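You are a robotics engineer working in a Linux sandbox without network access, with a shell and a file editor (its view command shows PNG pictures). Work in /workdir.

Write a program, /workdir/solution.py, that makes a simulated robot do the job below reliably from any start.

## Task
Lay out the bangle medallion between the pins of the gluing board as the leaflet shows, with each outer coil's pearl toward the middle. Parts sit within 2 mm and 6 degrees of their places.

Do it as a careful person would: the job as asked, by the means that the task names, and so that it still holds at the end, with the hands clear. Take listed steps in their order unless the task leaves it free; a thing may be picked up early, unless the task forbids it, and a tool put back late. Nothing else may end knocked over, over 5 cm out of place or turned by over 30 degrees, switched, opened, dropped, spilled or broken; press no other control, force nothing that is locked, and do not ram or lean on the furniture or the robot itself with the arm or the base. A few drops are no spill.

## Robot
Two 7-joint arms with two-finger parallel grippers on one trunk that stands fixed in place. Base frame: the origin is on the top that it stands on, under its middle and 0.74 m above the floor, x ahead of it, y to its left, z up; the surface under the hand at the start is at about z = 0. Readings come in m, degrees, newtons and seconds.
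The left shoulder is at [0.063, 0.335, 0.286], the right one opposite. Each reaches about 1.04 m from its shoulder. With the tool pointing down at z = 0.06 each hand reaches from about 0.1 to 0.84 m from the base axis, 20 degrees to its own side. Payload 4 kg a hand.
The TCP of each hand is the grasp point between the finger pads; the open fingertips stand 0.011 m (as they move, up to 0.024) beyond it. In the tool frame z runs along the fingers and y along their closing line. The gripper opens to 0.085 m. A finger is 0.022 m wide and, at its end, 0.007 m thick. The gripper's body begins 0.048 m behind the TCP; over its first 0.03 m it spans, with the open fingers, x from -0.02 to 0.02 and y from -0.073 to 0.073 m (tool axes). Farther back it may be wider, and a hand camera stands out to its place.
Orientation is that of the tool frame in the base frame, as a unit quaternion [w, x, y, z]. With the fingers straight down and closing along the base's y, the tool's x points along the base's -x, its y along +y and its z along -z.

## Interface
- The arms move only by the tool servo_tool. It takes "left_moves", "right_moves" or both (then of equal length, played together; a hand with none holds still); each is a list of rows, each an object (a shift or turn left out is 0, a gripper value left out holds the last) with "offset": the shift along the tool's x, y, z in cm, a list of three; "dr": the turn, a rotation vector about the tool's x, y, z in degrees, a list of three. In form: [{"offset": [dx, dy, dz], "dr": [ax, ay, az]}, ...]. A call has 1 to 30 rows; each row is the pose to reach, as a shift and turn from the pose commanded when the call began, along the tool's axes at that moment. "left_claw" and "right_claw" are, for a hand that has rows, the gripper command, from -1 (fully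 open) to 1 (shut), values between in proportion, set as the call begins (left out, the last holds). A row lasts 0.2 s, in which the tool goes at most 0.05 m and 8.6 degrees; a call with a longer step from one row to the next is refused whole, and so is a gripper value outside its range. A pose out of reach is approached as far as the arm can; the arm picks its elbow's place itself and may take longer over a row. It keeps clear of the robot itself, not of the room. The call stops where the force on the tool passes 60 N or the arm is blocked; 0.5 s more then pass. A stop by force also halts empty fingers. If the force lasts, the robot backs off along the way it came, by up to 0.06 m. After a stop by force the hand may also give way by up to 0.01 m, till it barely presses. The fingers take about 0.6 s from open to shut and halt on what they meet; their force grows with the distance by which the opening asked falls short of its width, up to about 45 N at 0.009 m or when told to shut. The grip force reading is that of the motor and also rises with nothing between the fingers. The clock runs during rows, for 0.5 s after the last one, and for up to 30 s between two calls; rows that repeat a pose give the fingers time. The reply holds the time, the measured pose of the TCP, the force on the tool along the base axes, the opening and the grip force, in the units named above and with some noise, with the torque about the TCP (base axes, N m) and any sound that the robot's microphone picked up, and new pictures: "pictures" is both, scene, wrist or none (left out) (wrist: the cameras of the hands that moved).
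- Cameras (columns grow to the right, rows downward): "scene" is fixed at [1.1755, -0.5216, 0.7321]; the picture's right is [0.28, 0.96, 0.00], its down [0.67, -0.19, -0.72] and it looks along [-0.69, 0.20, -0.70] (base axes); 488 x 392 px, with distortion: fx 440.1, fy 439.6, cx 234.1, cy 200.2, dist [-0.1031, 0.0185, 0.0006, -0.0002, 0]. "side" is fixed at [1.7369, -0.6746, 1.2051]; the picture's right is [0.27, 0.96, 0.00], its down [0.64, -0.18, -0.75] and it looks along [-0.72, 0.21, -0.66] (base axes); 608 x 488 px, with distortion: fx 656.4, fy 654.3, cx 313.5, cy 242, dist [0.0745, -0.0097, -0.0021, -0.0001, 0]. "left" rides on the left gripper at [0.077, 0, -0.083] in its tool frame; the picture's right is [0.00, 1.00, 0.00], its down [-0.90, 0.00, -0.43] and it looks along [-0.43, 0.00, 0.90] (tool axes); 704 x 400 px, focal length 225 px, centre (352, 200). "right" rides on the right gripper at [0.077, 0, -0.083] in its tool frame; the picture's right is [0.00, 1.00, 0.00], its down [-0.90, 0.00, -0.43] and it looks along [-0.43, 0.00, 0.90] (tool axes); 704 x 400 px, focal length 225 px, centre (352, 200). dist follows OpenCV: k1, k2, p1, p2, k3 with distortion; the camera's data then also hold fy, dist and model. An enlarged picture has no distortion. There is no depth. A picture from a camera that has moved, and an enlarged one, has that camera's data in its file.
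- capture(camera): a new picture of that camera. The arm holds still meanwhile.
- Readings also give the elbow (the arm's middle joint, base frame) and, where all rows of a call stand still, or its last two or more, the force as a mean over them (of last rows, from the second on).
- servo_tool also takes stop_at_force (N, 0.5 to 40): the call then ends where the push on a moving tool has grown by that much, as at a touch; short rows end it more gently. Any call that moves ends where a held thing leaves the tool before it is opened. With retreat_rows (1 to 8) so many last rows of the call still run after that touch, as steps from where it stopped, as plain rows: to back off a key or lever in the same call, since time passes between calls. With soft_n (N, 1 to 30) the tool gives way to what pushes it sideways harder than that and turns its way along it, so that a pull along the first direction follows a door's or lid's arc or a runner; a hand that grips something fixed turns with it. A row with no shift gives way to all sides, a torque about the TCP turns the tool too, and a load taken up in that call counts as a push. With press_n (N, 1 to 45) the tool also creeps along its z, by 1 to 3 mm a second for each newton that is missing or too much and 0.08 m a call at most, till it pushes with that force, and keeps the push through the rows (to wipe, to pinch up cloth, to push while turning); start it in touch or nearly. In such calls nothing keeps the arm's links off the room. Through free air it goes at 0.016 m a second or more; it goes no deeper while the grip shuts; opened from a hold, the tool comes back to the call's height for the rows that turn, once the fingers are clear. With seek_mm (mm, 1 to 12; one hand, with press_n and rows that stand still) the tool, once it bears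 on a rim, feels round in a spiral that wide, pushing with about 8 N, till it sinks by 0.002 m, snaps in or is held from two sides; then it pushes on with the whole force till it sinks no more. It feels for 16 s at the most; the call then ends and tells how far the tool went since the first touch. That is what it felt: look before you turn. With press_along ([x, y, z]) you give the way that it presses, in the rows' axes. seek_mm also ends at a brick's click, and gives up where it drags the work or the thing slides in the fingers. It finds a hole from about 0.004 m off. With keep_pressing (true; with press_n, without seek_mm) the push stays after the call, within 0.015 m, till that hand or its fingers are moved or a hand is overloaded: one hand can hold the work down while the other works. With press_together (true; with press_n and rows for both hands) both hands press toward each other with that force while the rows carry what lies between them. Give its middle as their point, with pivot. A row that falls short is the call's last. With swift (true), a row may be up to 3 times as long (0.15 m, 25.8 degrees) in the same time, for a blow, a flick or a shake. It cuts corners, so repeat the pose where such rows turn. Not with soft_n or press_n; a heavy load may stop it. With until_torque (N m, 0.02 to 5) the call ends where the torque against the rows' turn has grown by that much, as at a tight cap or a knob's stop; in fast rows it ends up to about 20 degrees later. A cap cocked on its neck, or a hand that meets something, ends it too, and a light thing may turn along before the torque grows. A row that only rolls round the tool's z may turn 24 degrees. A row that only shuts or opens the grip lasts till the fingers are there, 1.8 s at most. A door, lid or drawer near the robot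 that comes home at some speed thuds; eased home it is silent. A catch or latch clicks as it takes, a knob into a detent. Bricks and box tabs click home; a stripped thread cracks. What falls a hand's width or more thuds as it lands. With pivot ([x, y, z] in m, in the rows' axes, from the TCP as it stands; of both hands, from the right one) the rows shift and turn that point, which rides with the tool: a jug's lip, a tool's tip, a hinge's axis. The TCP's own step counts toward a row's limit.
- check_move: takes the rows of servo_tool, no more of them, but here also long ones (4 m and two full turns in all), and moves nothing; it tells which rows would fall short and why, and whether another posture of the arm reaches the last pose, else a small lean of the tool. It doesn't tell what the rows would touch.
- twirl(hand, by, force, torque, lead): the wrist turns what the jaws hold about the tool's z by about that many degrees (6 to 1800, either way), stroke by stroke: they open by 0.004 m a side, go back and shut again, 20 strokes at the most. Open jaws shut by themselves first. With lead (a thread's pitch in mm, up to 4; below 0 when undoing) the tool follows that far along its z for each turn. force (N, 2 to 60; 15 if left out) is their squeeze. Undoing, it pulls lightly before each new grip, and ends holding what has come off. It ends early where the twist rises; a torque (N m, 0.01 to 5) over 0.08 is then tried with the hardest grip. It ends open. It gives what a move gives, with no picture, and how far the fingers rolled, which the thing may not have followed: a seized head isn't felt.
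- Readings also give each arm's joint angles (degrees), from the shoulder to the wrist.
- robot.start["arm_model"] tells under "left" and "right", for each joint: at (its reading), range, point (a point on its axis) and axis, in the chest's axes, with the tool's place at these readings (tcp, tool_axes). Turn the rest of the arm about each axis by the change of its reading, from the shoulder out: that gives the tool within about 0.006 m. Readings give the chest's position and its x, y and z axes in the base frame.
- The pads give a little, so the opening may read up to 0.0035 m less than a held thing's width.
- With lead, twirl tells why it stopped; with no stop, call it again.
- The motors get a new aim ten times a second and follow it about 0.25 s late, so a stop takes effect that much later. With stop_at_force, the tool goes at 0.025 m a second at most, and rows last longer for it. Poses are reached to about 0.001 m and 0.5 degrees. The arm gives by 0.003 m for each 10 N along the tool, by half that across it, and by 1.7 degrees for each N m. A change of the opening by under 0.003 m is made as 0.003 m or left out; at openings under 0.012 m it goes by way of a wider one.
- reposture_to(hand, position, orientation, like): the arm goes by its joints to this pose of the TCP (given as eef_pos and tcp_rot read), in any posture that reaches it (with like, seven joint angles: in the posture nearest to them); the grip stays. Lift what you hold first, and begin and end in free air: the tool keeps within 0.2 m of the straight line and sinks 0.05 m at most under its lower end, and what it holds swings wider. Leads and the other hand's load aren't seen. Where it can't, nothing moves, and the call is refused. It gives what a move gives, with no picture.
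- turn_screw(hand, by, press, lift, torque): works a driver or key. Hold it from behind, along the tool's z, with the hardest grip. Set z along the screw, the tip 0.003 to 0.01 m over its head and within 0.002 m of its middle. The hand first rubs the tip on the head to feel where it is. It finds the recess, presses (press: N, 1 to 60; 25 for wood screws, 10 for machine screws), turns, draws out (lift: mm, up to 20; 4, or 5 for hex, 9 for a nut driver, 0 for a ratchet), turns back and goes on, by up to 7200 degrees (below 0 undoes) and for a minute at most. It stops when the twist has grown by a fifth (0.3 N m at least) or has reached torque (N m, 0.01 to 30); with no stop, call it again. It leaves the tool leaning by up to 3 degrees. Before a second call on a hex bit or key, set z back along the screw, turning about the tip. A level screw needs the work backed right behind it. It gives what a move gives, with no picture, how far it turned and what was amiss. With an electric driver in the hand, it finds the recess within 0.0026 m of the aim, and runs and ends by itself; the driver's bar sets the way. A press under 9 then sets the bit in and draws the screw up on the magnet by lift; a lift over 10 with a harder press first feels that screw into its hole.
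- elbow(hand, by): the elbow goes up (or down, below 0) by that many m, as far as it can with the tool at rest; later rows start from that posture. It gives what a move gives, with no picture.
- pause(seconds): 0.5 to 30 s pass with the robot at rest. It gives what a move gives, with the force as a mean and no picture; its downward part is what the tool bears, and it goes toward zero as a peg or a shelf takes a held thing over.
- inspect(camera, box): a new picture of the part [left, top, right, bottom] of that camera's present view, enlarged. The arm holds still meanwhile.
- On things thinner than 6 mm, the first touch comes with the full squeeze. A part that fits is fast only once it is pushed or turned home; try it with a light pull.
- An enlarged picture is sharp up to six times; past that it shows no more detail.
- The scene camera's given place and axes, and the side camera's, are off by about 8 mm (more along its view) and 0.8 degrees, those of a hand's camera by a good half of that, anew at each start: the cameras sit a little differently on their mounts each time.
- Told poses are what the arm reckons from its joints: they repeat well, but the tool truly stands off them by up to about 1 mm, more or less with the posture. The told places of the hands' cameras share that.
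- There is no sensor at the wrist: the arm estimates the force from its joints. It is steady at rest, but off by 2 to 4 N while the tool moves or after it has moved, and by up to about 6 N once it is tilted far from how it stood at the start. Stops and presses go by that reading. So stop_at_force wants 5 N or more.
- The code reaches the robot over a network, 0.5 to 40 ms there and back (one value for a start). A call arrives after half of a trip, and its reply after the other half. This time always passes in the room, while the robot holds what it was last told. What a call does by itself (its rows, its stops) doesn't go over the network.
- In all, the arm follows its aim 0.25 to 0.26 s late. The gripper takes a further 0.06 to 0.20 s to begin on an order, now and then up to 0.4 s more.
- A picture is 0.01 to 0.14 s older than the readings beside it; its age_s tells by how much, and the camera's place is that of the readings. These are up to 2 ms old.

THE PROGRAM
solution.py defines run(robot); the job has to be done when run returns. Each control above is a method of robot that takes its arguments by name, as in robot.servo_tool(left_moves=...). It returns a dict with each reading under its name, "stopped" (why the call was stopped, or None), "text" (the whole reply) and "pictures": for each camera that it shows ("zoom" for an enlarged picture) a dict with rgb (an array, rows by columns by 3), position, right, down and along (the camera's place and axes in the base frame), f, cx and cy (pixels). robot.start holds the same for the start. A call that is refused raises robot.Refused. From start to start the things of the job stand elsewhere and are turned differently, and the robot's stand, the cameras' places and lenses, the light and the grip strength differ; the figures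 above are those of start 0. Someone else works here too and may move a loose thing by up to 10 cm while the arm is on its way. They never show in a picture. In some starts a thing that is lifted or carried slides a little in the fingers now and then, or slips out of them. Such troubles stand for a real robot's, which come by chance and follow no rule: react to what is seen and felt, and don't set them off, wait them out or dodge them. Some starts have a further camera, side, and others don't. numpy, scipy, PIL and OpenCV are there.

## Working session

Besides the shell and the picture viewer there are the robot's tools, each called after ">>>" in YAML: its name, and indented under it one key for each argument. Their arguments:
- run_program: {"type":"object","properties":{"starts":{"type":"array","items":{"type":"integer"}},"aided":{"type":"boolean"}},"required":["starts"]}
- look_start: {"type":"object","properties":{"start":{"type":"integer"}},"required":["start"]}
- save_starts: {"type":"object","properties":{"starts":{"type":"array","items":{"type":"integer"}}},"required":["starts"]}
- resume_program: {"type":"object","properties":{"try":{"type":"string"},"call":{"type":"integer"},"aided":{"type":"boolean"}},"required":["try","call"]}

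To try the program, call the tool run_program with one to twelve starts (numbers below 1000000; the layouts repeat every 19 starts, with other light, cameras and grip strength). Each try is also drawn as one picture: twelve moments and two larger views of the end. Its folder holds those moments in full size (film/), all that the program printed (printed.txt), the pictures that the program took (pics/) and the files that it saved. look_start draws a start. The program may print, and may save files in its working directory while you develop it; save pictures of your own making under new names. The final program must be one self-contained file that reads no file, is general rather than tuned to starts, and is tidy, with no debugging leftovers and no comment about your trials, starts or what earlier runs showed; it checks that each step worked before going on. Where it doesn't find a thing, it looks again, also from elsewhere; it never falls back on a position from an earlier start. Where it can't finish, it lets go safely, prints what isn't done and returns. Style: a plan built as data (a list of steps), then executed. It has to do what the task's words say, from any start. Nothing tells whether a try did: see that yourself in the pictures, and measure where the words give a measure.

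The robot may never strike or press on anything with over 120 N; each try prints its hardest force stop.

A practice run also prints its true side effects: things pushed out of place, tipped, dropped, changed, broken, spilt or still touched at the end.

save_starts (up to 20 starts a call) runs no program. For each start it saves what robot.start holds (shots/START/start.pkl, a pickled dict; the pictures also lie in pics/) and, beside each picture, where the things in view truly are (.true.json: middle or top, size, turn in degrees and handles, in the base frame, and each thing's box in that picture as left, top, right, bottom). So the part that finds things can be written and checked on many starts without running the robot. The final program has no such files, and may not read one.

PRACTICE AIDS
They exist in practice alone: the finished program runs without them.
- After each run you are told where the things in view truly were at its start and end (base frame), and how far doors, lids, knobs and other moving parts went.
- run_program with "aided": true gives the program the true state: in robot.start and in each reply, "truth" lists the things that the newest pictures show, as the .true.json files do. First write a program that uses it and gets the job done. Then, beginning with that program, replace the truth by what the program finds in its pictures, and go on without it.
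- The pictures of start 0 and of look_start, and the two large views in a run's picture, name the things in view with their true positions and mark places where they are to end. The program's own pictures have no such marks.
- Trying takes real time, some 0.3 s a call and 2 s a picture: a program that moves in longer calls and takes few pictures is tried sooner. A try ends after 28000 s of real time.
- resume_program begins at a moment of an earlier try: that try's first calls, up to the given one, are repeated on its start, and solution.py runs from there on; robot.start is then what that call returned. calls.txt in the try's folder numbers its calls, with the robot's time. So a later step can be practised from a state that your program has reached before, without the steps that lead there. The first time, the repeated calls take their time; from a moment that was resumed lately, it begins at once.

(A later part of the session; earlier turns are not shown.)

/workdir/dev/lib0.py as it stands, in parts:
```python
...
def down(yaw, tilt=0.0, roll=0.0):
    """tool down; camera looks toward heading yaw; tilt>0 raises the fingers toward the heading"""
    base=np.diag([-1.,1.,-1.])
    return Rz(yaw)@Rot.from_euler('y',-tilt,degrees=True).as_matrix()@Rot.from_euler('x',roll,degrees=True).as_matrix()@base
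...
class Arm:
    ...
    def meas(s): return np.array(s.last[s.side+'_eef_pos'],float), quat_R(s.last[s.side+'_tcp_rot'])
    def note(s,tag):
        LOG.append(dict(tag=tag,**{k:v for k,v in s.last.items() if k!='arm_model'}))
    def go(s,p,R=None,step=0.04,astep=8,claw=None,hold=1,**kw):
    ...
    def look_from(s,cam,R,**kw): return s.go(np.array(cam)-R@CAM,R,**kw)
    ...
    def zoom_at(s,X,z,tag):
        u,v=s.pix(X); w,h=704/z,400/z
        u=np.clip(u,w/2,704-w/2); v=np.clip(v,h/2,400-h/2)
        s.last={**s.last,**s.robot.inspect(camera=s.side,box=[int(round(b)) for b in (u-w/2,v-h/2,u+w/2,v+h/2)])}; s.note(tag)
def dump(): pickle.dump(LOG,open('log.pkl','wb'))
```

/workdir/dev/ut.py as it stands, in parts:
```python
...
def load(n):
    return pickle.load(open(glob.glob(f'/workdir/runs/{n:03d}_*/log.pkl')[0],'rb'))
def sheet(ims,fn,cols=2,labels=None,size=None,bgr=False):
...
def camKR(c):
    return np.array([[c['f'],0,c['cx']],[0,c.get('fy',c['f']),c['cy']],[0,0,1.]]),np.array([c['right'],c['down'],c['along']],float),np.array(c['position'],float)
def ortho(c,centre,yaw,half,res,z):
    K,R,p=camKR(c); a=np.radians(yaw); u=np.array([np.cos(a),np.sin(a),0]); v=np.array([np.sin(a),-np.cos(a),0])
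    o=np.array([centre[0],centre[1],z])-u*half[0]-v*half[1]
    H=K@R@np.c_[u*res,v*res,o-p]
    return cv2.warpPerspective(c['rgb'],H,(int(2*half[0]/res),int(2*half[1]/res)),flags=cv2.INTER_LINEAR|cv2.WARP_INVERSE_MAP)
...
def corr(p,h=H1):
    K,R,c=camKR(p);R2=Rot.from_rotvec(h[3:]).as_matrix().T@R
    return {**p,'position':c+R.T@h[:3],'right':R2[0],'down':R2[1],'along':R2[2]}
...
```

View /workdir/dev/a.png

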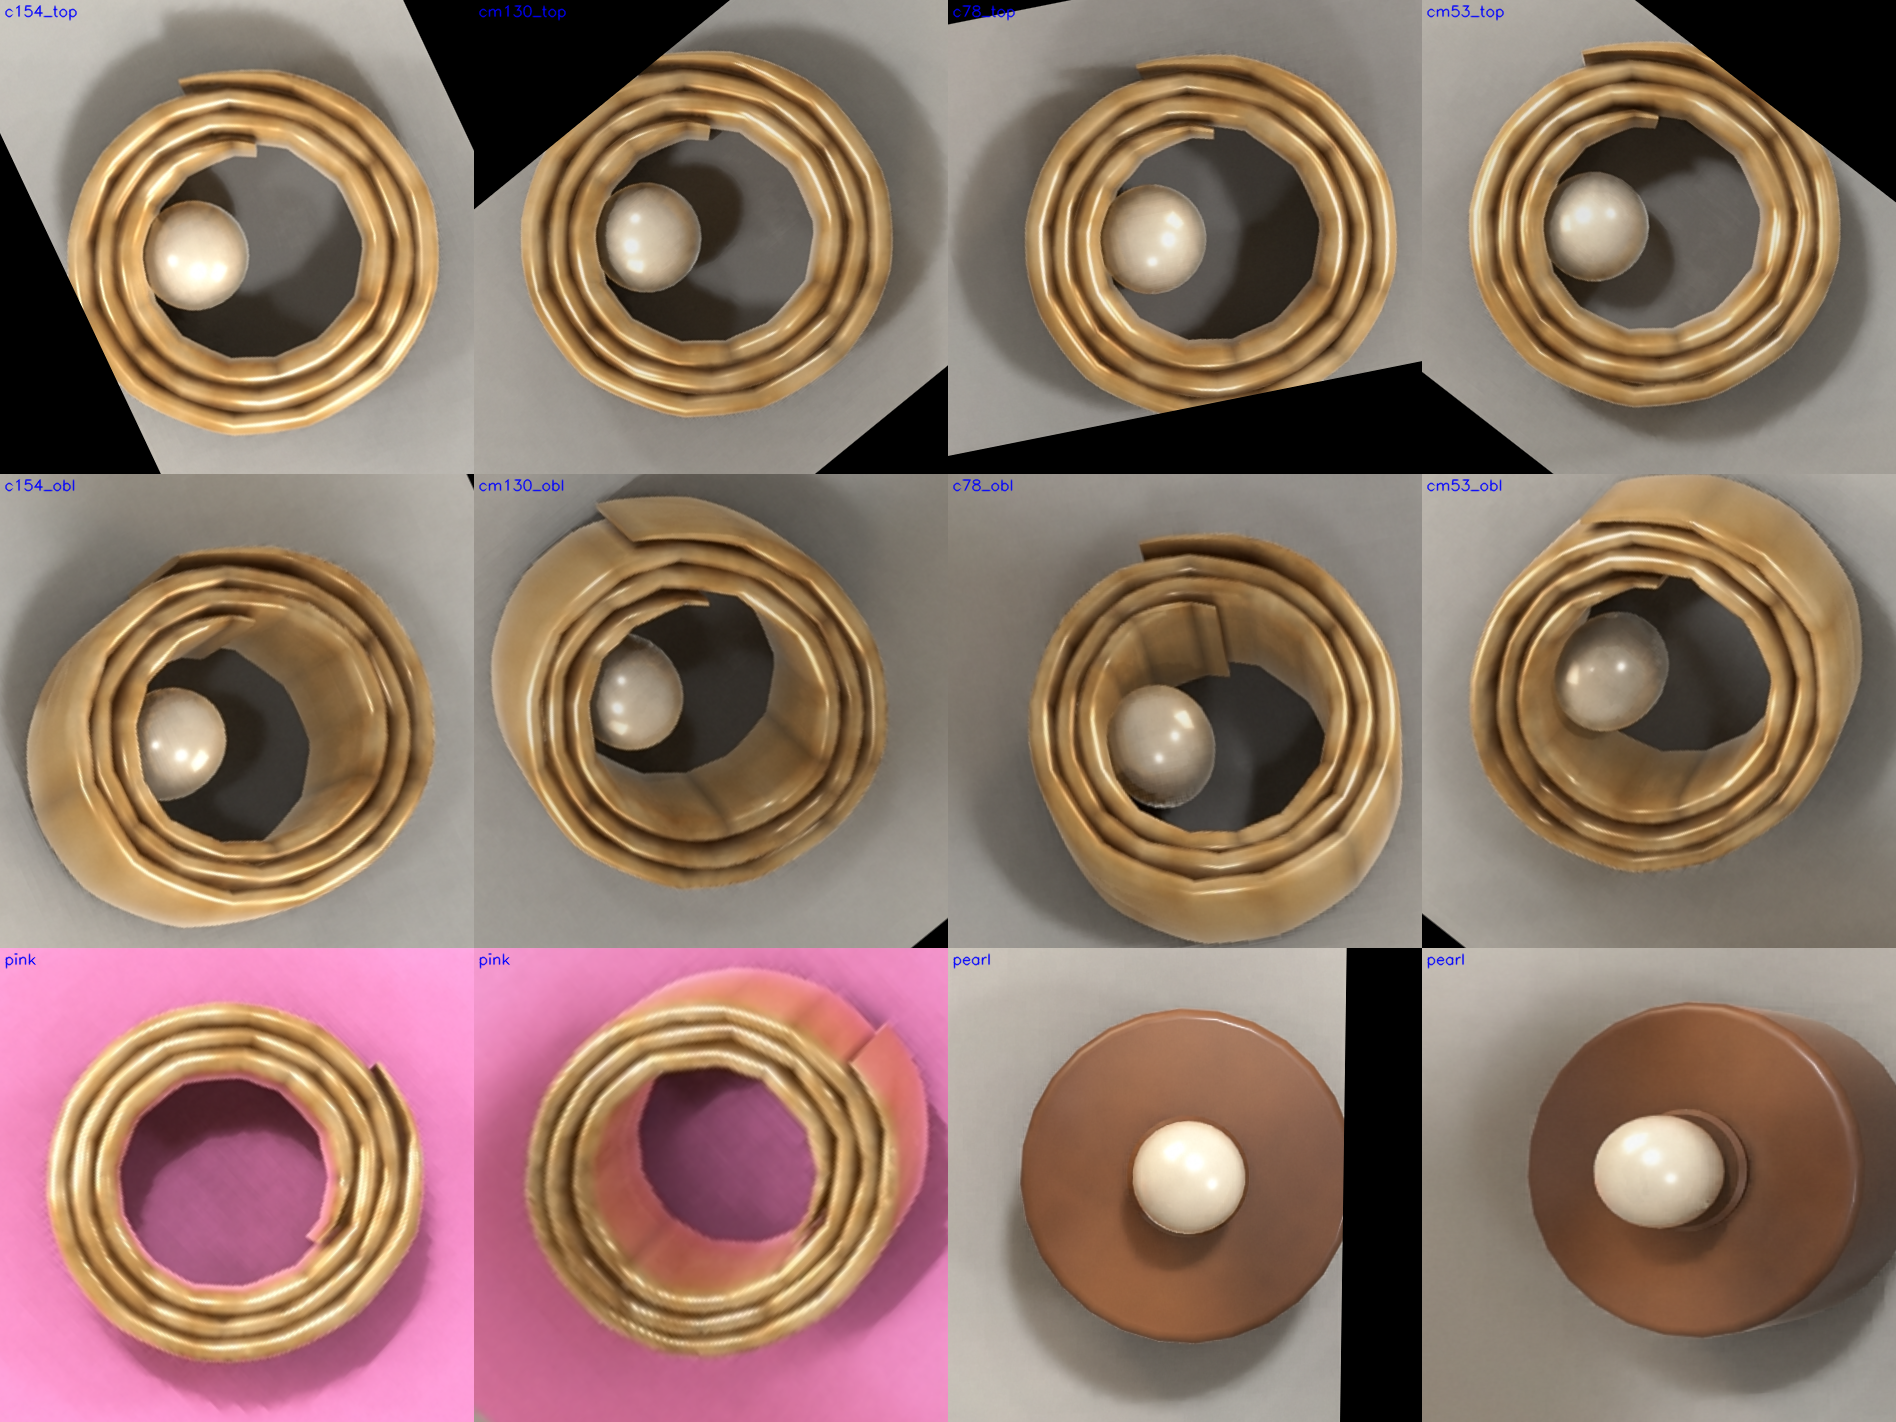

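```bash
cd /workdir/dev; cat > sp2.py <<'E'
from ut import *
from scipy import ndimage as ndi
from scipy.optimize import minimize
D={l['tag']:corr(l['pictures']['zoom']) for l in load(7)}
T=dict(c154=([0.658,-0.469],154),cm130=([0.626,-0.521],-130),c78=([0.564,-0.565],78),cm53=([0.626,-0.338],-53))
def samp(p,img,X):
    K,R,c=camKR(p);v=(X-c)@R.T;u=v[...,:2]/v[...,2:]*K[0,0]+K[:2,2]
    return ndi.map_coordinates(img,[u[...,1],u[...,0]],order=1,cval=np.nan)
th=np.radians(np.arange(0,360,.25));r=np.arange(0,17,0.04)
def polar(p,img,x,z=9.8,th=th,r=r):
    a=th+np.radians(x[2]);return samp(p,img,np.stack([x[0]+r[:,None]*np.cos(a),x[1]+r[:,None]*np.sin(a),z+0*r[:,None]*a],-1)*1e-3)
S={}
for k,(c,y) in T.items():
    p=D[k+'_top'];g=np.log(p['rgb'].astype(np.float32).mean(2)+10);hp=cv2.GaussianBlur(g,(0,0),1.5)-cv2.GaussianBlur(g,(0,0),8)
    S[k]=[p,g,hp,np.array([c[0]*1e3,c[1]*1e3,y+180.])]
def off(k,px,py):
    x=S[k][3];a=np.radians(x[2]-180);dx,dy=(px-237)*.08,-(py-237)*.08
    x[:2]+=[dx*np.cos(a)-dy*np.sin(a),dx*np.sin(a)+dy*np.cos(a)]
off('c154',251,254);off('cm130',705-474,236);off('c78',1208-948,238);off('cm53',1652-1422,225)
t2,r2=th[::6],r[200:380:3]
for it in range(3):
    ref=np.nanmean([polar(p,hp,x,th=t2,r=r2) for p,g,hp,x in S.values()],0)
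    for k,s in S.items():
        s[3]=minimize(lambda x:np.nanmean((polar(s[0],s[2],x,th=t2,r=r2)-ref)**2),s[3],method='Nelder-Mead',options=dict(initial_simplex=s[3]+np.vstack([np.zeros(3),np.diag([.2,.2,1])]))).x
print({k:s[3] for k,s in S.items()})
m=np.nanmean([polar(p,g,x) for p,g,hp,x in S.values()],0)
m2=np.nanmean([polar(p,np.log((p['rgb'][...,0]+10.)/(p['rgb'][...,2]+10.)),x) for p,g,hp,x in S.values()],0)
np.save('polar.npy',np.array([m,m2]));pickle.dump({k:s[3] for k,s in S.items()},open('cp.pkl','wb'))
n=lambda m:np.uint8(np.nan_to_num((m-np.nanmin(m))/(np.nanmax(m)-np.nanmin(m)))*255)
sheet([n(m),n(m2)],'a.png',1)
E
python3 sp2.py
```

```text
{'c154': array([ 657.58, -467.23,  333.98]), 'cm130': array([ 626.46, -520.59,   49.61]), 'c78': array([ 564.51, -563.07,  258.45]), 'cm53': array([ 626.44, -336.9 ,  126.83])}
```

View /workdir/dev/a.png

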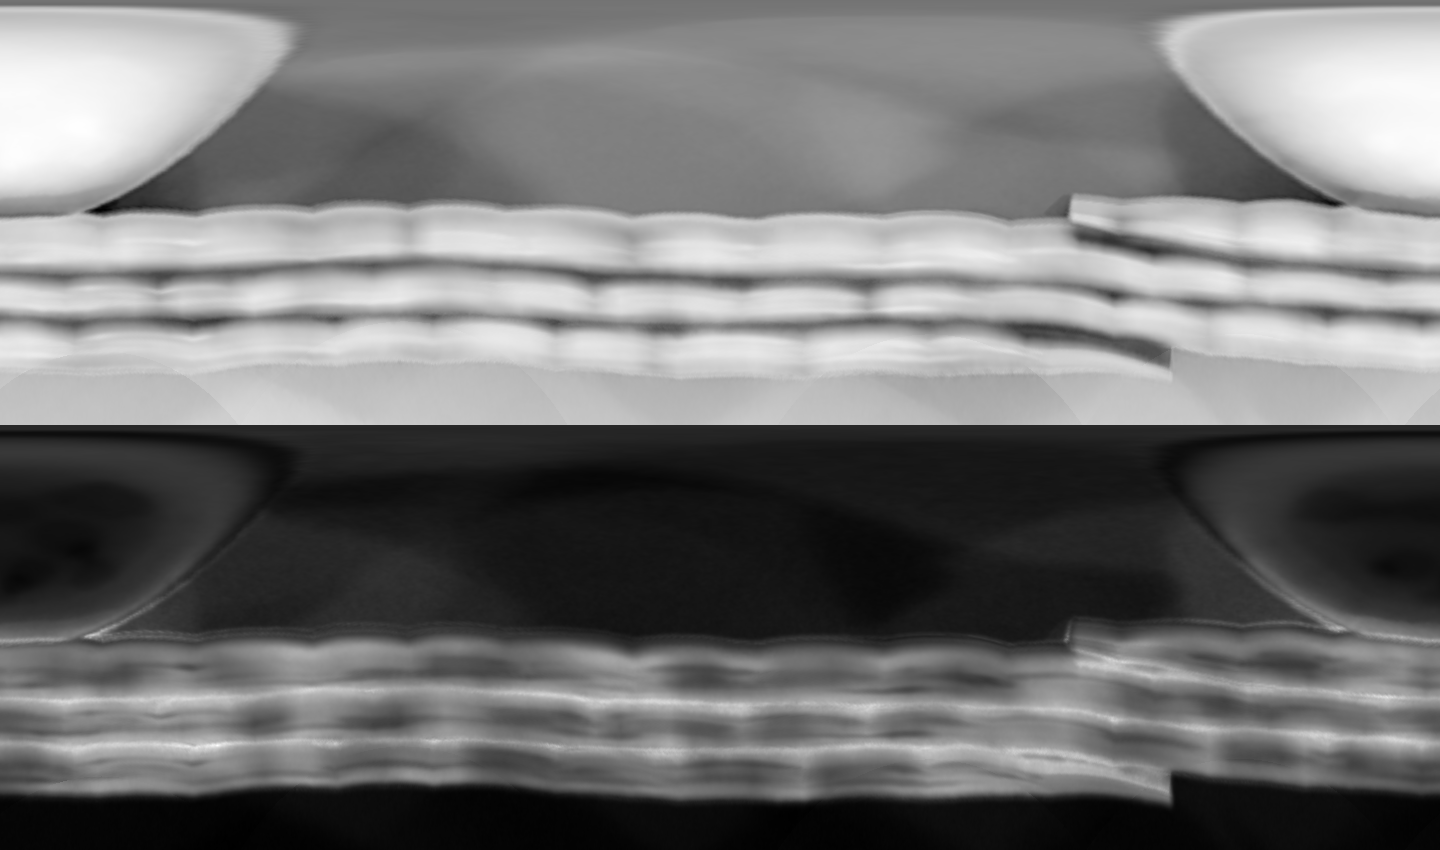

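```bash
cd /workdir/dev; cat > q.py <<'E'
from ut import *
D={l['tag']:corr(l['pictures']['zoom']) for l in load(7)}
from scipy.optimize import least_squares
for k,c,z,f in (('pink',[0.471,-0.198],0.0012,lambda l:l[...,0]+l[...,2]-2*l[...,1]>0.35),('ring',[0.387,-0.317],0.0035,lambda l:l[...,0]-l[...,2]>0.8),('bangle',[0.347,-0.234],0.0175,lambda l:l[...,1]-l[...,0]>0.25),('pom',[0.304,-0.405],0.017,lambda l:l[...,0]-l[...,1]>0.8)):
  for v in('_top','_obl'):
    o=ortho(D[k+v],c,0,(0.04,0.04),0.0001,z);m=f(np.log(o+8.)).astype(np.uint8)
    cs,_=cv2.findContours(m,cv2.RETR_EXTERNAL,cv2.CHAIN_APPROX_NONE);P=max(cs,key=len)[:,0].astype(float)
    s=least_squares(lambda x:np.hypot(*(P-x[:2]).T)-x[2],[400,400,np.percentile(np.hypot(*(P-400).T),75)],loss='cauchy',f_scale=10 if k=='pom' else 2).x
    print(k+v,c[0]*1e3+(s[0]-400)*.1,c[1]*1e3-(s[1]-400)*.1,s[2]*.1)
E
python3 q.py
cd ..; cat >> dev/lib0.py <<'E'
def tipz(w): return 0.011+0.05715*(np.sqrt(1-(np.sin(np.radians(-5.3))+w/2/.05715)**2)-np.cos(np.radians(40.6)))
def claw(w): return float(np.clip(1-w/0.0425,-1,1))
def quiet(a,p,R=None,**kw):
    import io,contextlib
    with contextlib.redirect_stdout(io.StringIO()): return a.go(p,R,**kw)
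def fine(a,p,R,tol=0.00035,n=5):
    for i in range(n):
        e=a.meas()[0]-p
        if np.hypot(*e[:2])<tol and abs(e[2])<0.0006: break
        quiet(a,p,R,hold=0)
    print('  fine',i,np.round((a.meas()[0]-p)*1e3,1))
def rd(a,t=''): print('  ',t,'z %.1f'%(a.meas()[0][2]*1e3),'F',a.last[a.side+'_wrist_force'],'op',a.last[a.side+'_opening'],a.last[a.side+'_gripper_force'],a.last['stopped'] or '')
def grip(a,w,n=4):
    a.last=a.robot.servo_tool(**{a.side+'_moves':[{}]*n,a.side+'_claw':claw(w)})
E
cat dev/lib0.py > solution.py; cat >> solution.py <<'E'
def run(robot):
    l=Arm(robot,'left'); quiet(l,[0.27,0.13,0.33])
    a=Arm(robot,'right')
    quiet(a,[0.50,-0.45,0.30],down(50))
    quiet(a,[0.50,-0.45,0.20],down(160))
    R=down(180)
    for w in (0.03,0.067):
        quiet(a,[0.57,-0.27,0.06],R,claw=claw(w),hold=3)
        for dz in (2,1,0,-1,-2,-3,-4):
            quiet(a,[0.57,-0.27,tipz(w)+dz*1e-3],R,step=0.01,hold=2); rd(a,f'w {w} tip {(a.meas()[0][2]-tipz(w))*1e3:.1f}')
        quiet(a,[0.57,-0.27,0.06],R)
    R=down(180,-40)
    quiet(a,[0.60,-0.25,0.06],R,claw=claw(0.03),hold=3)
    low=tipz(0.03)*np.cos(np.radians(40))+0.011*np.sin(np.radians(40))
    for dz in (1,0,-1,-2,-3,-4,-5):
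        quiet(a,[0.60,-0.25,low+dz*1e-3],R,step=0.01,hold=2); rd(a,f'tilt corner {(a.meas()[0][2]-low)*1e3:.1f}')
    quiet(a,[0.60,-0.25,0.12],R)
    R=down(180)
    r=robot.check_move(right_moves=[{"offset":[0,0,-5]},{"offset":[60,0,-5]}]); print(r)
    r=robot.check_move(right_moves=[{"offset":[0,0,-5]}]); print(r)
    for y in (164,254):
        quiet(a,[0.55,-0.40,0.12],down(y),claw=claw(0.045),hold=3)
        c=robot.start['pictures']['scene']; v=np.array([0.55,-0.40,0.24])-c['position']; u=[c['cx']+c['f']*(v@c['right'])/(v@c['along']),c['cy']+c['f']*(v@c['down'])/(v@c['along'])]
        a.last={**a.last,**robot.inspect(camera='scene',box=[int(u[0]-100),max(0,int(u[1]-80)),int(u[0]+100),max(0,int(u[1]-80))+160])}; a.note(f'hand{y}')
    dump()
E
```

```text
pink_top 471.05853354183984 -197.0136256421917 33.39388659854122
pink_obl 471.3514515800713 -196.97771881879245 33.48227773825365
ring_top 387.35298599997043 -316.0480298304614 23.953311752493832
ring_obl 386.99170845240354 -315.64591657263315 24.2159352518767
bangle_top 347.1609954638288 -233.01903852458437 33.27436270121083
bangle_obl 346.6413825178568 -232.87834305374537 33.33305869902232
pom_top 304.1948185948965 -403.9721238676892 23.757224670435477
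pom_obl 303.710437440773 -403.81934094416954 23.46392494956962
```

>>> run_program:
  starts: [1]

```text
start 1: the program ran to its end; ended at 50 s after 36 calls; force stops 0; side effects: none; picture: runs/008_start1/film.png
truly, at the start (base frame, m): pink centre piece middle [0.471, -0.198, 0.006], turned -44.0 degrees; pearl coil middle [0.626, -0.338, 0.005], turned -53.0 degrees; pearl coil middle [0.658, -0.469, 0.005], turned 154.0 degrees; pearl coil middle [0.626, -0.521, 0.005], turned -130.0 degrees; pearl coil middle [0.735, -0.457, 0.005], turned -51.0 degrees; pearl coil middle [0.564, -0.565, 0.005], turned 78.0 degrees; pearl coil middle [0.624, -0.606, 0.005], turned -108.0 degrees; pearl coil middle [0.518, -0.627, 0.005], turned 147.0 degrees; pearl coil middle [0.682, -0.566, 0.005], turned 64.0 degrees; thin bangle middle [0.347, -0.234, 0.018], turned 138.0 degrees; thin bangle middle [0.281, -0.306, 0.018], turned 138.0 degrees; thin bangle middle [0.215, -0.379, 0.018], turned 138.0 degrees; hanging ring middle [0.387, -0.317, 0.004], turned 105.0 degrees; tight pompom middle [0.304, -0.405, 0.017], turned -93.0 degrees; medallion leaflet middle [0.223, -0.666, 0.133], turned 137.0 degrees; gluing board middle [0.497, -0.451, 0.016], turned 135.0 degrees
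truly, at the end (base frame, m): pink centre piece middle [0.471, -0.198, 0.006], turned -44.0 degrees; pearl coil middle [0.626, -0.338, 0.005], turned -53.0 degrees; pearl coil middle [0.658, -0.469, 0.005], turned 154.0 degrees; pearl coil middle [0.626, -0.521, 0.005], turned -130.0 degrees; pearl coil middle [0.735, -0.457, 0.005], turned -51.0 degrees; pearl coil middle [0.564, -0.565, 0.005], turned 78.0 degrees; pearl coil middle [0.624, -0.606, 0.005], turned -108.0 degrees; pearl coil middle [0.518, -0.627, 0.005], turned 147.0 degrees; pearl coil middle [0.682, -0.566, 0.005], turned 64.0 degrees; thin bangle middle [0.347, -0.234, 0.018], turned 138.0 degrees; thin bangle middle [0.281, -0.306, 0.018], turned 138.0 degrees; thin bangle middle [0.215, -0.379, 0.018], turned 138.0 degrees; loose pearl middle [0.468, -0.291, 0.017], turned 144.0 degrees; hanging ring middle [0.387, -0.317, 0.004], turned 105.0 degrees; tight pompom middle [0.304, -0.405, 0.017], turned -93.0 degrees; gluing board middle [0.497, -0.451, 0.016], turned 135.0 degrees
   w 0.03 tip 2.4 z 26.3 F [0.3, 1.3, 1.3] op 0.0304 0.0 
   w 0.03 tip 1.5 z 25.4 F [0.3, 0.5, 2.2] op 0.0304 0.1 
   w 0.03 tip -0.3 z 23.6 F [-0.7, 1.4, 2.0] op 0.0304 0.0 
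   w 0.03 tip -0.4 z 23.5 F [-1.4, 1.1, 4.4] op 0.0309 0.4 
   w 0.03 tip -0.4 z 23.5 F [-2.1, 0.3, 6.9] op 0.0309 0.3 
   w 0.03 tip -0.4 z 23.5 F [-3.7, 0.1, 12.0] op 0.0309 1.0 
   w 0.03 tip -0.9 z 23.0 F [-2.4, 1.2, 16.3] op 0.0313 0.0 
   w 0.067 tip 2.3 z 19.6 F [-0.4, 0.3, 1.4] op 0.0676 0.0 
   w 0.067 tip 0.7 z 18.0 F [0.8, 1.8, 1.8] op 0.0676 0.1 
   w 0.067 tip 0.7 z 18.0 F [-1.5, 0.1, 1.6] op 0.0676 0.1 
   w 0.067 tip -0.3 z 17.0 F [-1.0, 0.2, 3.9] op 0.0676 0.3 
   w 0.067 tip -0.4 z 16.9 F [0.0, 0.6, 6.5] op 0.068 1.2 
   w 0.067 tip -0.7 z 16.6 F [-0.6, 0.9, 9.1] op 0.0685 2.0 
   w 0.067 tip -0.0 z 17.3 F [-2.4, -0.4, 16.3] op 0.0659 4.4 
   tilt corner 0.5 z 25.9 F [-3.5, -1.0, 2.3] op 0.0304 0.1 
   tilt corner -0.5 z 24.9 F [-2.3, -2.6, 1.0] op 0.0304 0.0 
   tilt corner -0.5 z 24.9 F [-2.2, -2.5, 1.1] op 0.0304 0.1 
   tilt corner -0.6 z 24.8 F [-2.7, -0.8, 5.4] op 0.0304 0.0 
   tilt corner -0.5 z 24.9 F [-3.2, -0.7, 8.7] op 0.0309 0.6 
   tilt corner -0.7 z 24.7 F [-5.1, -2.1, 13.8] op 0.0313 1.2 
   tilt corner -1.3 z 24.1 F [-7.6, -2.7, 23.1] op 0.0319 3.5 
{'stopped': None, 'text': 'right hand would fall short: row 2 (row 2: joint 4 at its end (1 is at the shoulder); short by 0.185 m and 0.0 degrees; no clear posture reaches the last pose from here)', 'right hand would fall short': 'row 2 (row 2: joint 4 at its end (1 is at the shoulder); short by 0.185 m and 0.0 degrees; no clear posture reaches the last pose from here)', 'pictures': {}}
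{'stopped': None, 'text': 'every row is in reach', 'every row is in reach': '', 'pictures': {}}
```

```bash
cd /workdir/dev; cat > q.py <<'E'
from ut import *
ims=[]
for l in load(8):
    p=l['pictures']['zoom'];K,R,c=camKR(p);im=cv2.resize(p['rgb'],None,fx=2,fy=2,interpolation=cv2.INTER_CUBIC)
    q=l['right_tcp_rot'];Rt=Rot.from_quat([*q[1:],q[0]]).as_matrix()
    side=abs((Rt.T@R[0])[0])>0.7
    for a in np.arange(-120,121,20):
        for z in np.arange(20,-261,-20):
            X=np.array(l['right_eef_pos'])+Rt@(np.array([a,0,z] if side else [0,a,z])*1e-3);v=R@(X-c);u=(v[:2]/v[2]*K[0,0]+K[:2,2])*2
            cv2.circle(im,tuple(u.astype(int)),4 if a%100==0 and z%100==0 else 2,(255,0,0) if a or z else (0,255,0),-1)
    ims.append(im[:,150:850])
sheet(ims,'a.png',2)
E
python3 q.py
```

```text
(no output)
```

View /workdir/dev/a.png

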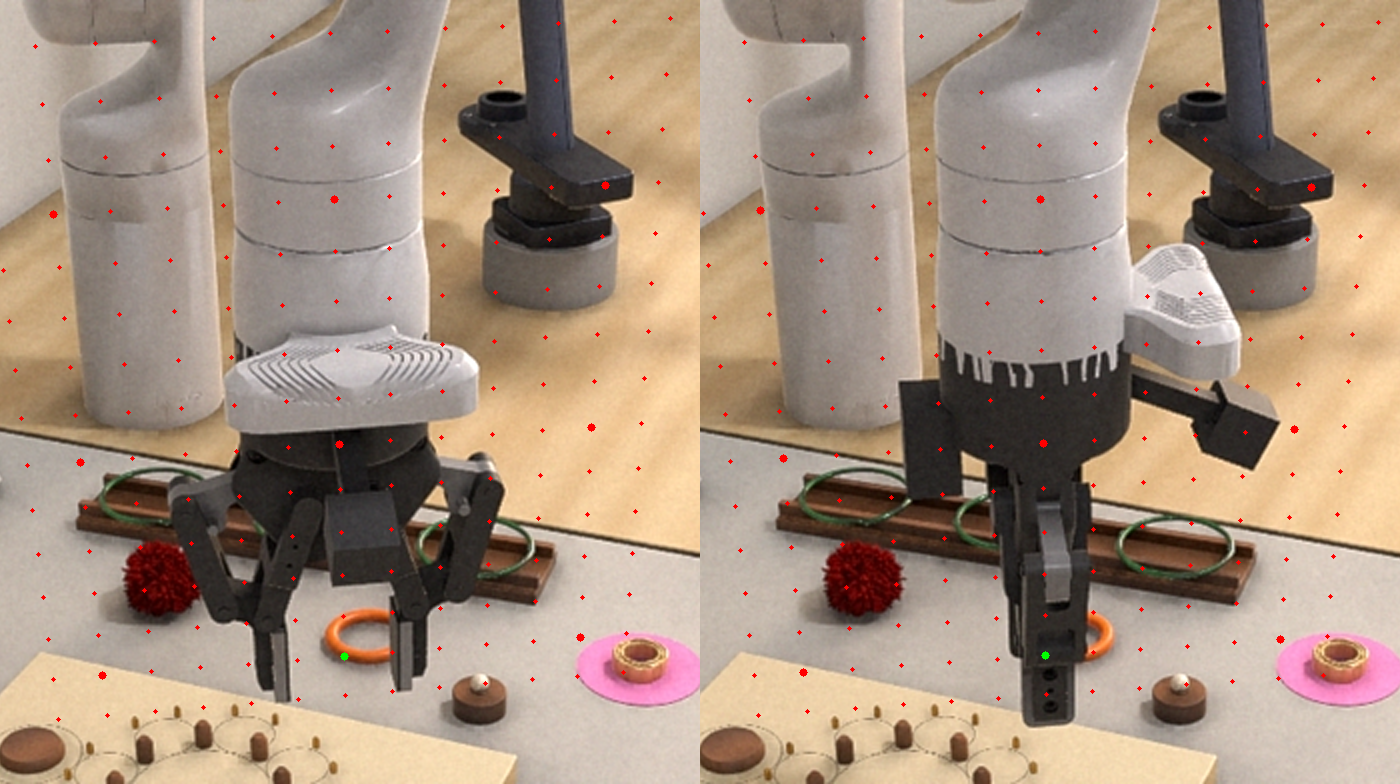

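```bash
cd /workdir
cat dev/lib0.py > solution.py; cat >> solution.py <<'E'
B=np.array([496.70,-449.56])*1e-3; BY=224.88
def slot(d,ang): a=np.radians(BY+ang); return B+d*1e-3*np.array([np.cos(a),np.sin(a)])
def tcp(xy,z,R,w,x=0.0,up=0.0):
    return np.r_[xy,z]-R@np.array([x,0,tipz(w)-up])
def carry(a,name,xy,z0,R0,xy1,z1,R1,w,wo,wr,sq=0.003,x=0.0,probe=0):
    print(name)
    p=tcp(xy,z0,R0,w,x); quiet(a,np.r_[p[:2],0.085],R0,claw=claw(wo))
    quiet(a,p+[0,0,0.012],R0,step=0.02); quiet(a,p,R0,step=0.006); fine(a,p,R0)
    grip(a,w-sq,5); rd(a,'gripped')
    quiet(a,np.r_[p[:2],0.075],R0,step=0.02); rd(a,'lifted')
    q=tcp(xy1,z1,R1,w,x); quiet(a,np.r_[q[:2],0.075],R1); a.zoom_at(a.meas()[0]+R1@[x,0,tipz(w)],3 if w>0.04 else 4,name+'_hand')
    quiet(a,q+[0,0,0.012],R1,step=0.02); fine(a,q+[0,0,0.012],R1)
    quiet(a,q,R1,step=0.004,hold=2); fine(a,q,R1); rd(a,'down')
    for k in range(probe):
        quiet(a,a.meas()[0]*[0,0,1]+q*[1,1,0]-[0,0,0.0015],R1,hold=2); rd(a,'probe tip %.1f'%((a.meas()[0][2]-tipz(w)-0.018)*1e3))
        if a.last['right_wrist_force'][2]>6: break
    grip(a,wr,5); rd(a,'open')
    a.zoom_at(np.r_[xy1,0.025],3,name+'_rel')
    quiet(a,np.r_[q[:2],0.085],R1,step=0.01)
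def run(robot):
    l=Arm(robot,'left'); quiet(l,[0.27,0.13,0.33])
    a=Arm(robot,'right')
    quiet(a,[0.50,-0.45,0.30],down(50))
    quiet(a,[0.50,-0.45,0.20],down(160))
    carry(a,'pink',[.4711,-.1970],0.0035,down(180),B,0.022,down(180),0.03,0.045,0.038)
    def coil(name,xy,pd,ang,z0,z1,off,tilt=0,x=0.0,probe=0,wr=0.035):
        carry(a,name,np.array(xy)*1e-3,z0,down(pd+off,tilt),slot(49.1,ang),z1,down(BY+ang+180+off,tilt),0.03,0.042,wr,x=x,probe=probe)
    coil('A',(657.58,-467.23),333.98,-90,0.005,0.0315,-90)
    coil('D',(626.46,-520.59),49.61,0,0.003,0.0325,90,probe=8)
    coil('B',(564.51,-563.07),258.45,180,0.002,0.0205,-90,tilt=-38,x=-0.011)
    coil('C',(626.44,-336.9),126.83,90,0.004,0.0225,0,x=0.008,wr=0.033)
    carry(a,'bangle',[.3471,-.2330],0.0150,down(225),B,0.0305,down(225),0.067,0.080,0.072)
    carry(a,'pearl',[.4682,-.2904],0.0148,down(180),B,0.030,down(180),0.009,0.022,0.013,sq=0.002)
    carry(a,'ring',[.3873,-.3160],0.001,down(225),slot(88.93,0),0.0195,down(225),0.048,0.062,0.053)
    carry(a,'pom',[.3042,-.4040],0.008,down(225),slot(85.6,180),0.0265,down(225),0.038,0.062,0.055)
    a.look_from(np.r_[B,0.2],down(135)); a.zoom_at(np.r_[B,0.02],2,'end'); a.zoom_at(np.r_[B,0.02],6,'end2')
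    dump()
E
```

```text
(no output)
```

>>> run_program:
  starts: [1]

```text
start 1: the program ran to its end; ended at 210 s after 185 calls; force stops 1, the hardest at 64 N; side effects: none; picture: runs/009_start1/film.png
truly, at the start (base frame, m): pink centre piece middle [0.471, -0.198, 0.006], turned -44.0 degrees; pearl coil middle [0.626, -0.338, 0.005], turned -53.0 degrees; pearl coil middle [0.658, -0.469, 0.005], turned 154.0 degrees; pearl coil middle [0.626, -0.521, 0.005], turned -130.0 degrees; pearl coil middle [0.735, -0.457, 0.005], turned -51.0 degrees; pearl coil middle [0.564, -0.565, 0.005], turned 78.0 degrees; pearl coil middle [0.624, -0.606, 0.005], turned -108.0 degrees; pearl coil middle [0.518, -0.627, 0.005], turned 147.0 degrees; pearl coil middle [0.682, -0.566, 0.005], turned 64.0 degrees; thin bangle middle [0.347, -0.234, 0.018], turned 138.0 degrees; thin bangle middle [0.281, -0.306, 0.018], turned 138.0 degrees; thin bangle middle [0.215, -0.379, 0.018], turned 138.0 degrees; hanging ring middle [0.387, -0.317, 0.004], turned 105.0 degrees; tight pompom middle [0.304, -0.405, 0.017], turned -93.0 degrees; medallion leaflet middle [0.223, -0.666, 0.133], turned 137.0 degrees; gluing board middle [0.497, -0.451, 0.016], turned 135.0 degrees
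truly, at the end (base frame, m): pink centre piece middle [0.496, -0.45, 0.024], turned -42.0 degrees; pearl coil middle [0.532, -0.485, 0.023], turned -45.0 degrees; pearl coil middle [0.461, -0.416, 0.023], turned 136.0 degrees; pearl coil middle [0.462, -0.484, 0.023], turned -135.0 degrees; pearl coil middle [0.735, -0.457, 0.005], turned -51.0 degrees; pearl coil middle [0.532, -0.416, 0.023], turned 45.0 degrees; pearl coil middle [0.624, -0.606, 0.005], turned -108.0 degrees; pearl coil middle [0.518, -0.627, 0.005], turned 147.0 degrees; pearl coil middle [0.682, -0.566, 0.005], turned 64.0 degrees; thin bangle middle [0.497, -0.45, 0.021], turned 138.0 degrees; thin bangle middle [0.281, -0.306, 0.018], turned 138.0 degrees; thin bangle middle [0.215, -0.379, 0.018], turned 138.0 degrees; loose pearl middle [0.497, -0.45, 0.024], turned 144.0 degrees; hanging ring middle [0.433, -0.513, 0.022], turned 105.0 degrees; tight pompom middle [0.558, -0.389, 0.035], turned -94.0 degrees; gluing board middle [0.496, -0.451, 0.016], turned 135.0 degrees
ripped z 27.3 F [-0.1, -1.1, 0.9] op 0.03 18.4 
   lifted z 75.6 F [0.5, 0.5, 1.2] op 0.03 18.5 
  fine 3 [-0.1 -0.3 -0.1]
  fine 1 [ 0.1 -0.3  0.3]
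   down z 56.7 F [-0.2, -0.1, 0.6] op 0.03 18.5 
   probe tip 12.6 z 54.5 F [0.6, -0.1, 0.8] op 0.03 18.4 
   probe tip 11.6 z 53.5 F [1.2, -2.0, 1.9] op 0.03 18.2 
   probe tip 9.8 z 51.7 F [1.3, -2.5, 2.9] op 0.03 17.9 
   probe tip 9.7 z 51.6 F [1.5, -2.6, 2.9] op 0.03 18.4 
   probe tip 7.1 z 49.0 F [2.0, -2.1, 2.4] op 0.03 18.2 
   probe tip 5.5 z 47.4 F [2.0, -2.3, 3.2] op 0.03 18.5 
   probe tip 5.3 z 47.2 F [1.9, -1.9, 6.3] op 0.03 18.7 
   open z 47.2 F [0.0, 0.0, 1.5] op 0.0353 0.0 
B
  fine 1 [-0.1 -0.2  0.2]
   gripped z 27.7 F [-3.6, -2.7, 3.5] op 0.03 16.8 
   lifted z 75.2 F [-3.1, -1.8, 0.5] op 0.03 16.7 
  fine 0 [-0.2  0.2 -0.2]
  fine 1 [-0.1  0.1  0.1]
   down z 46.2 F [-6.7, 0.2, 3.2] op 0.03 16.8 
   open z 46.4 F [-5.1, -1.1, 2.8] op 0.0353 0.1 
C
  fine 4 [ 0.6  0.2 -0.5]
   gripped z 27.6 F [0.1, 1.3, 0.9] op 0.0283 18.3 
   lifted z 75.1 F [-1.1, 1.6, -0.2] op 0.0283 19.0 
  fine 4 [-0.3 -0.1  1. ]
  fine 4 [ 0.2 -0.3  8. ]
   down z 54.4 F [-8.4, 5.2, 35.8] op 0.0283 18.7 
   open z 54.5 F [0.7, 2.8, 0.6] op 0.0328 0.0 
bangle
  fine 2 [ 0.1 -0.3  0.2]
   gripped z 32.5 F [-0.7, 0.9, 2.0] op 0.0668 17.9 
   lifted z 74.6 F [-1.5, 1.6, -0.1] op 0.0668 17.9 
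  fine 0 [-0.3  0.1 -0.3]
  fine 4 [-0.2 -0.  -0.3]
   down z 47.5 F [-0.3, 0.1, 2.0] op 0.0668 17.8 
   open z 47.5 F [-0.3, 0.2, 2.1] op 0.072 0.2 
pearl
  fine 2 [ 0.2 -0.1  0.1]
   gripped z 39.5 F [-1.5, 1.1, -0.3] op 0.0088 19.5 
   lifted z 75.1 F [-0.3, 1.2, -0.7] op 0.0088 19.7 
  fine 4 [-0.1 -0.2 -0.3]
  fine 2 [ 0.3 -0.1  0.1]
   down z 54.9 F [-1.6, -0.4, 1.1] op 0.0088 19.5 
   open z 54.9 F [-1.6, -0.4, 1.1] op 0.0124 0.1 
ring
  fine 4 [-0.8 -0.4 -0.8]
   gripped z 21.8 F [-1.7, 1.4, 1.6] op 0.0481 19.0 
   lifted z 75.7 F [-1.0, 0.8, -0.1] op 0.0481 18.7 
  fine 4 [ 0.  -0.3 -0. ]
  fine 0 [-0.1  0.2  0.1]
   down z 41.2 F [-0.2, 1.5, 1.0] op 0.0481 18.5 
   open z 41.1 F [-0.3, 1.8, 1.0] op 0.0531 0.1 
pom
  fine 2 [ 0.  -0.3  0. ]
   gripped z 31.1 F [-1.4, 1.1, 1.4] op 0.0389 7.8 
   lifted z 74.5 F [-0.2, 0.9, 0.2] op 0.0389 7.2 
  fine 4 [ 0.1 -0.1  0.8]
  fine 4 [ 0.1 -0.3  0.2]
   down z 49.8 F [1.3, 1.2, -0.2] op 0.0389 7.5 
   open z 49.5 F [1.2, 1.0, 0.4] op 0.0548 0.0 
go [ 0.4423 -0.3951  0.117 ] err [-0.2  0.7  0.9] [ 0.2 -0.2  0.3] q [ 18  29  39 115 -26  45  -9] F [1.8, -1.5, 0.3] op 0.0548 0.1  0.9
```

```bash
cd /workdir/dev; head -c 2200 ../runs/009*/printed.txt; python3 -c "
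from ut import *
L=load(9)
D={l['tag']:l['pictures']['zoom'] for l in L}
t=list(D)
sheet([D[k]['rgb'][:,100:604] for k in t],'a.png',4,t,size=(454,360))
"
```

```text
pink
  fine 0 [ 0.3  0.1 -0.1]
   gripped z 27.3 F [-1.6, 1.4, 1.4] op 0.0296 16.9 
   lifted z 74.7 F [0.2, 0.7, 0.7] op 0.0296 16.7 
  fine 2 [-0.2  0.2  0.3]
  fine 0 [-0.2 -0.   0.3]
   down z 46.2 F [-0.7, 0.1, 0.6] op 0.0292 16.6 
   open z 46.3 F [-0.8, 0.1, 0.6] op 0.0389 0.1 
A
  fine 0 [-0.1 -0.1 -0.4]
   gripped z 28.3 F [-0.2, -0.4, 1.9] op 0.03 17.0 
   lifted z 76.1 F [-0.3, 0.6, -0.8] op 0.03 16.4 
  fine 4 [ 0.2 -0.2 -0.3]
  fine 0 [-0.2 -0.  -0.2]
   down z 55.2 F [0.2, 0.4, 2.2] op 0.03 16.3 
   open z 55.2 F [0.1, 0.4, 2.2] op 0.0353 0.0 
D
  fine 1 [-0.2 -0.1  0.4]
   gripped z 27.3 F [-0.1, -1.1, 0.9] op 0.03 18.4 
   lifted z 75.6 F [0.5, 0.5, 1.2] op 0.03 18.5 
  fine 3 [-0.1 -0.3 -0.1]
  fine 1 [ 0.1 -0.3  0.3]
   down z 56.7 F [-0.2, -0.1, 0.6] op 0.03 18.5 
   probe tip 12.6 z 54.5 F [0.6, -0.1, 0.8] op 0.03 18.4 
   probe tip 11.6 z 53.5 F [1.2, -2.0, 1.9] op 0.03 18.2 
   probe tip 9.8 z 51.7 F [1.3, -2.5, 2.9] op 0.03 17.9 
   probe tip 9.7 z 51.6 F [1.5, -2.6, 2.9] op 0.03 18.4 
   probe tip 7.1 z 49.0 F [2.0, -2.1, 2.4] op 0.03 18.2 
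   probe tip 5.5 z 47.4 F [2.0, -2.3, 3.2] op 0.03 18.5 
   probe tip 5.3 z 47.2 F [1.9, -1.9, 6.3] op 0.03 18.7 
   open z 47.2 F [0.0, 0.0, 1.5] op 0.0353 0.0 
B
  fine 1 [-0.1 -0.2  0.2]
   gripped z 27.7 F [-3.6, -2.7, 3.5] op 0.03 16.8 
   lifted z 75.2 F [-3.1, -1.8, 0.5] op 0.03 16.7 
  fine 0 [-0.2  0.2 -0.2]
  fine 1 [-0.1  0.1  0.1]
   down z 46.2 F [-6.7, 0.2, 3.2] op 0.03 16.8 
   open z 46.4 F [-5.1, -1.1, 2.8] op 0.0353 0.1 
C
  fine 4 [ 0.6  0.2 -0.5]
   gripped z 27.6 F [0.1, 1.3, 0.9] op 0.0283 18.3 
   lifted z 75.1 F [-1.1, 1.6, -0.2] op 0.0283 19.0 
  fine 4 [-0.3 -0.1  1. ]
  fine 4 [ 0.2 -0.3  8. ]
   down z 54.4 F [-8.4, 5.2, 35.8] op 0.0283 18.7 
   open z 54.5 F [0.7, 2.8, 0.6] op 0.0328 0.0 
bangle
  fine 2 [ 0.1 -0.3  0.2]
   gripped z 32.5 F [-0.7, 0.9, 2.0] op 0.0668 17.9 
   lifted z 74.6 F [-1.5, 1.6, -0.1] op 0.0668 17.9 
  fine 0 [-0.3  0.1 -0.3]
  fine 4 [-0.2 -0.  -0.3]
   down z 47.5 F [-0.3, 0.1, 2.0] op 0.0668 17.8 
   open z 47.5 F [-0.3, 0.2, 2.1] op 0.072 0.2 
pearl
  fine 2 [ 0.2 -0.1  0.1]
   gripped z 39.5 F [-1.5, 1.1, -0.3] op 0.0088 19.5 
   lifted z 75.1 
```

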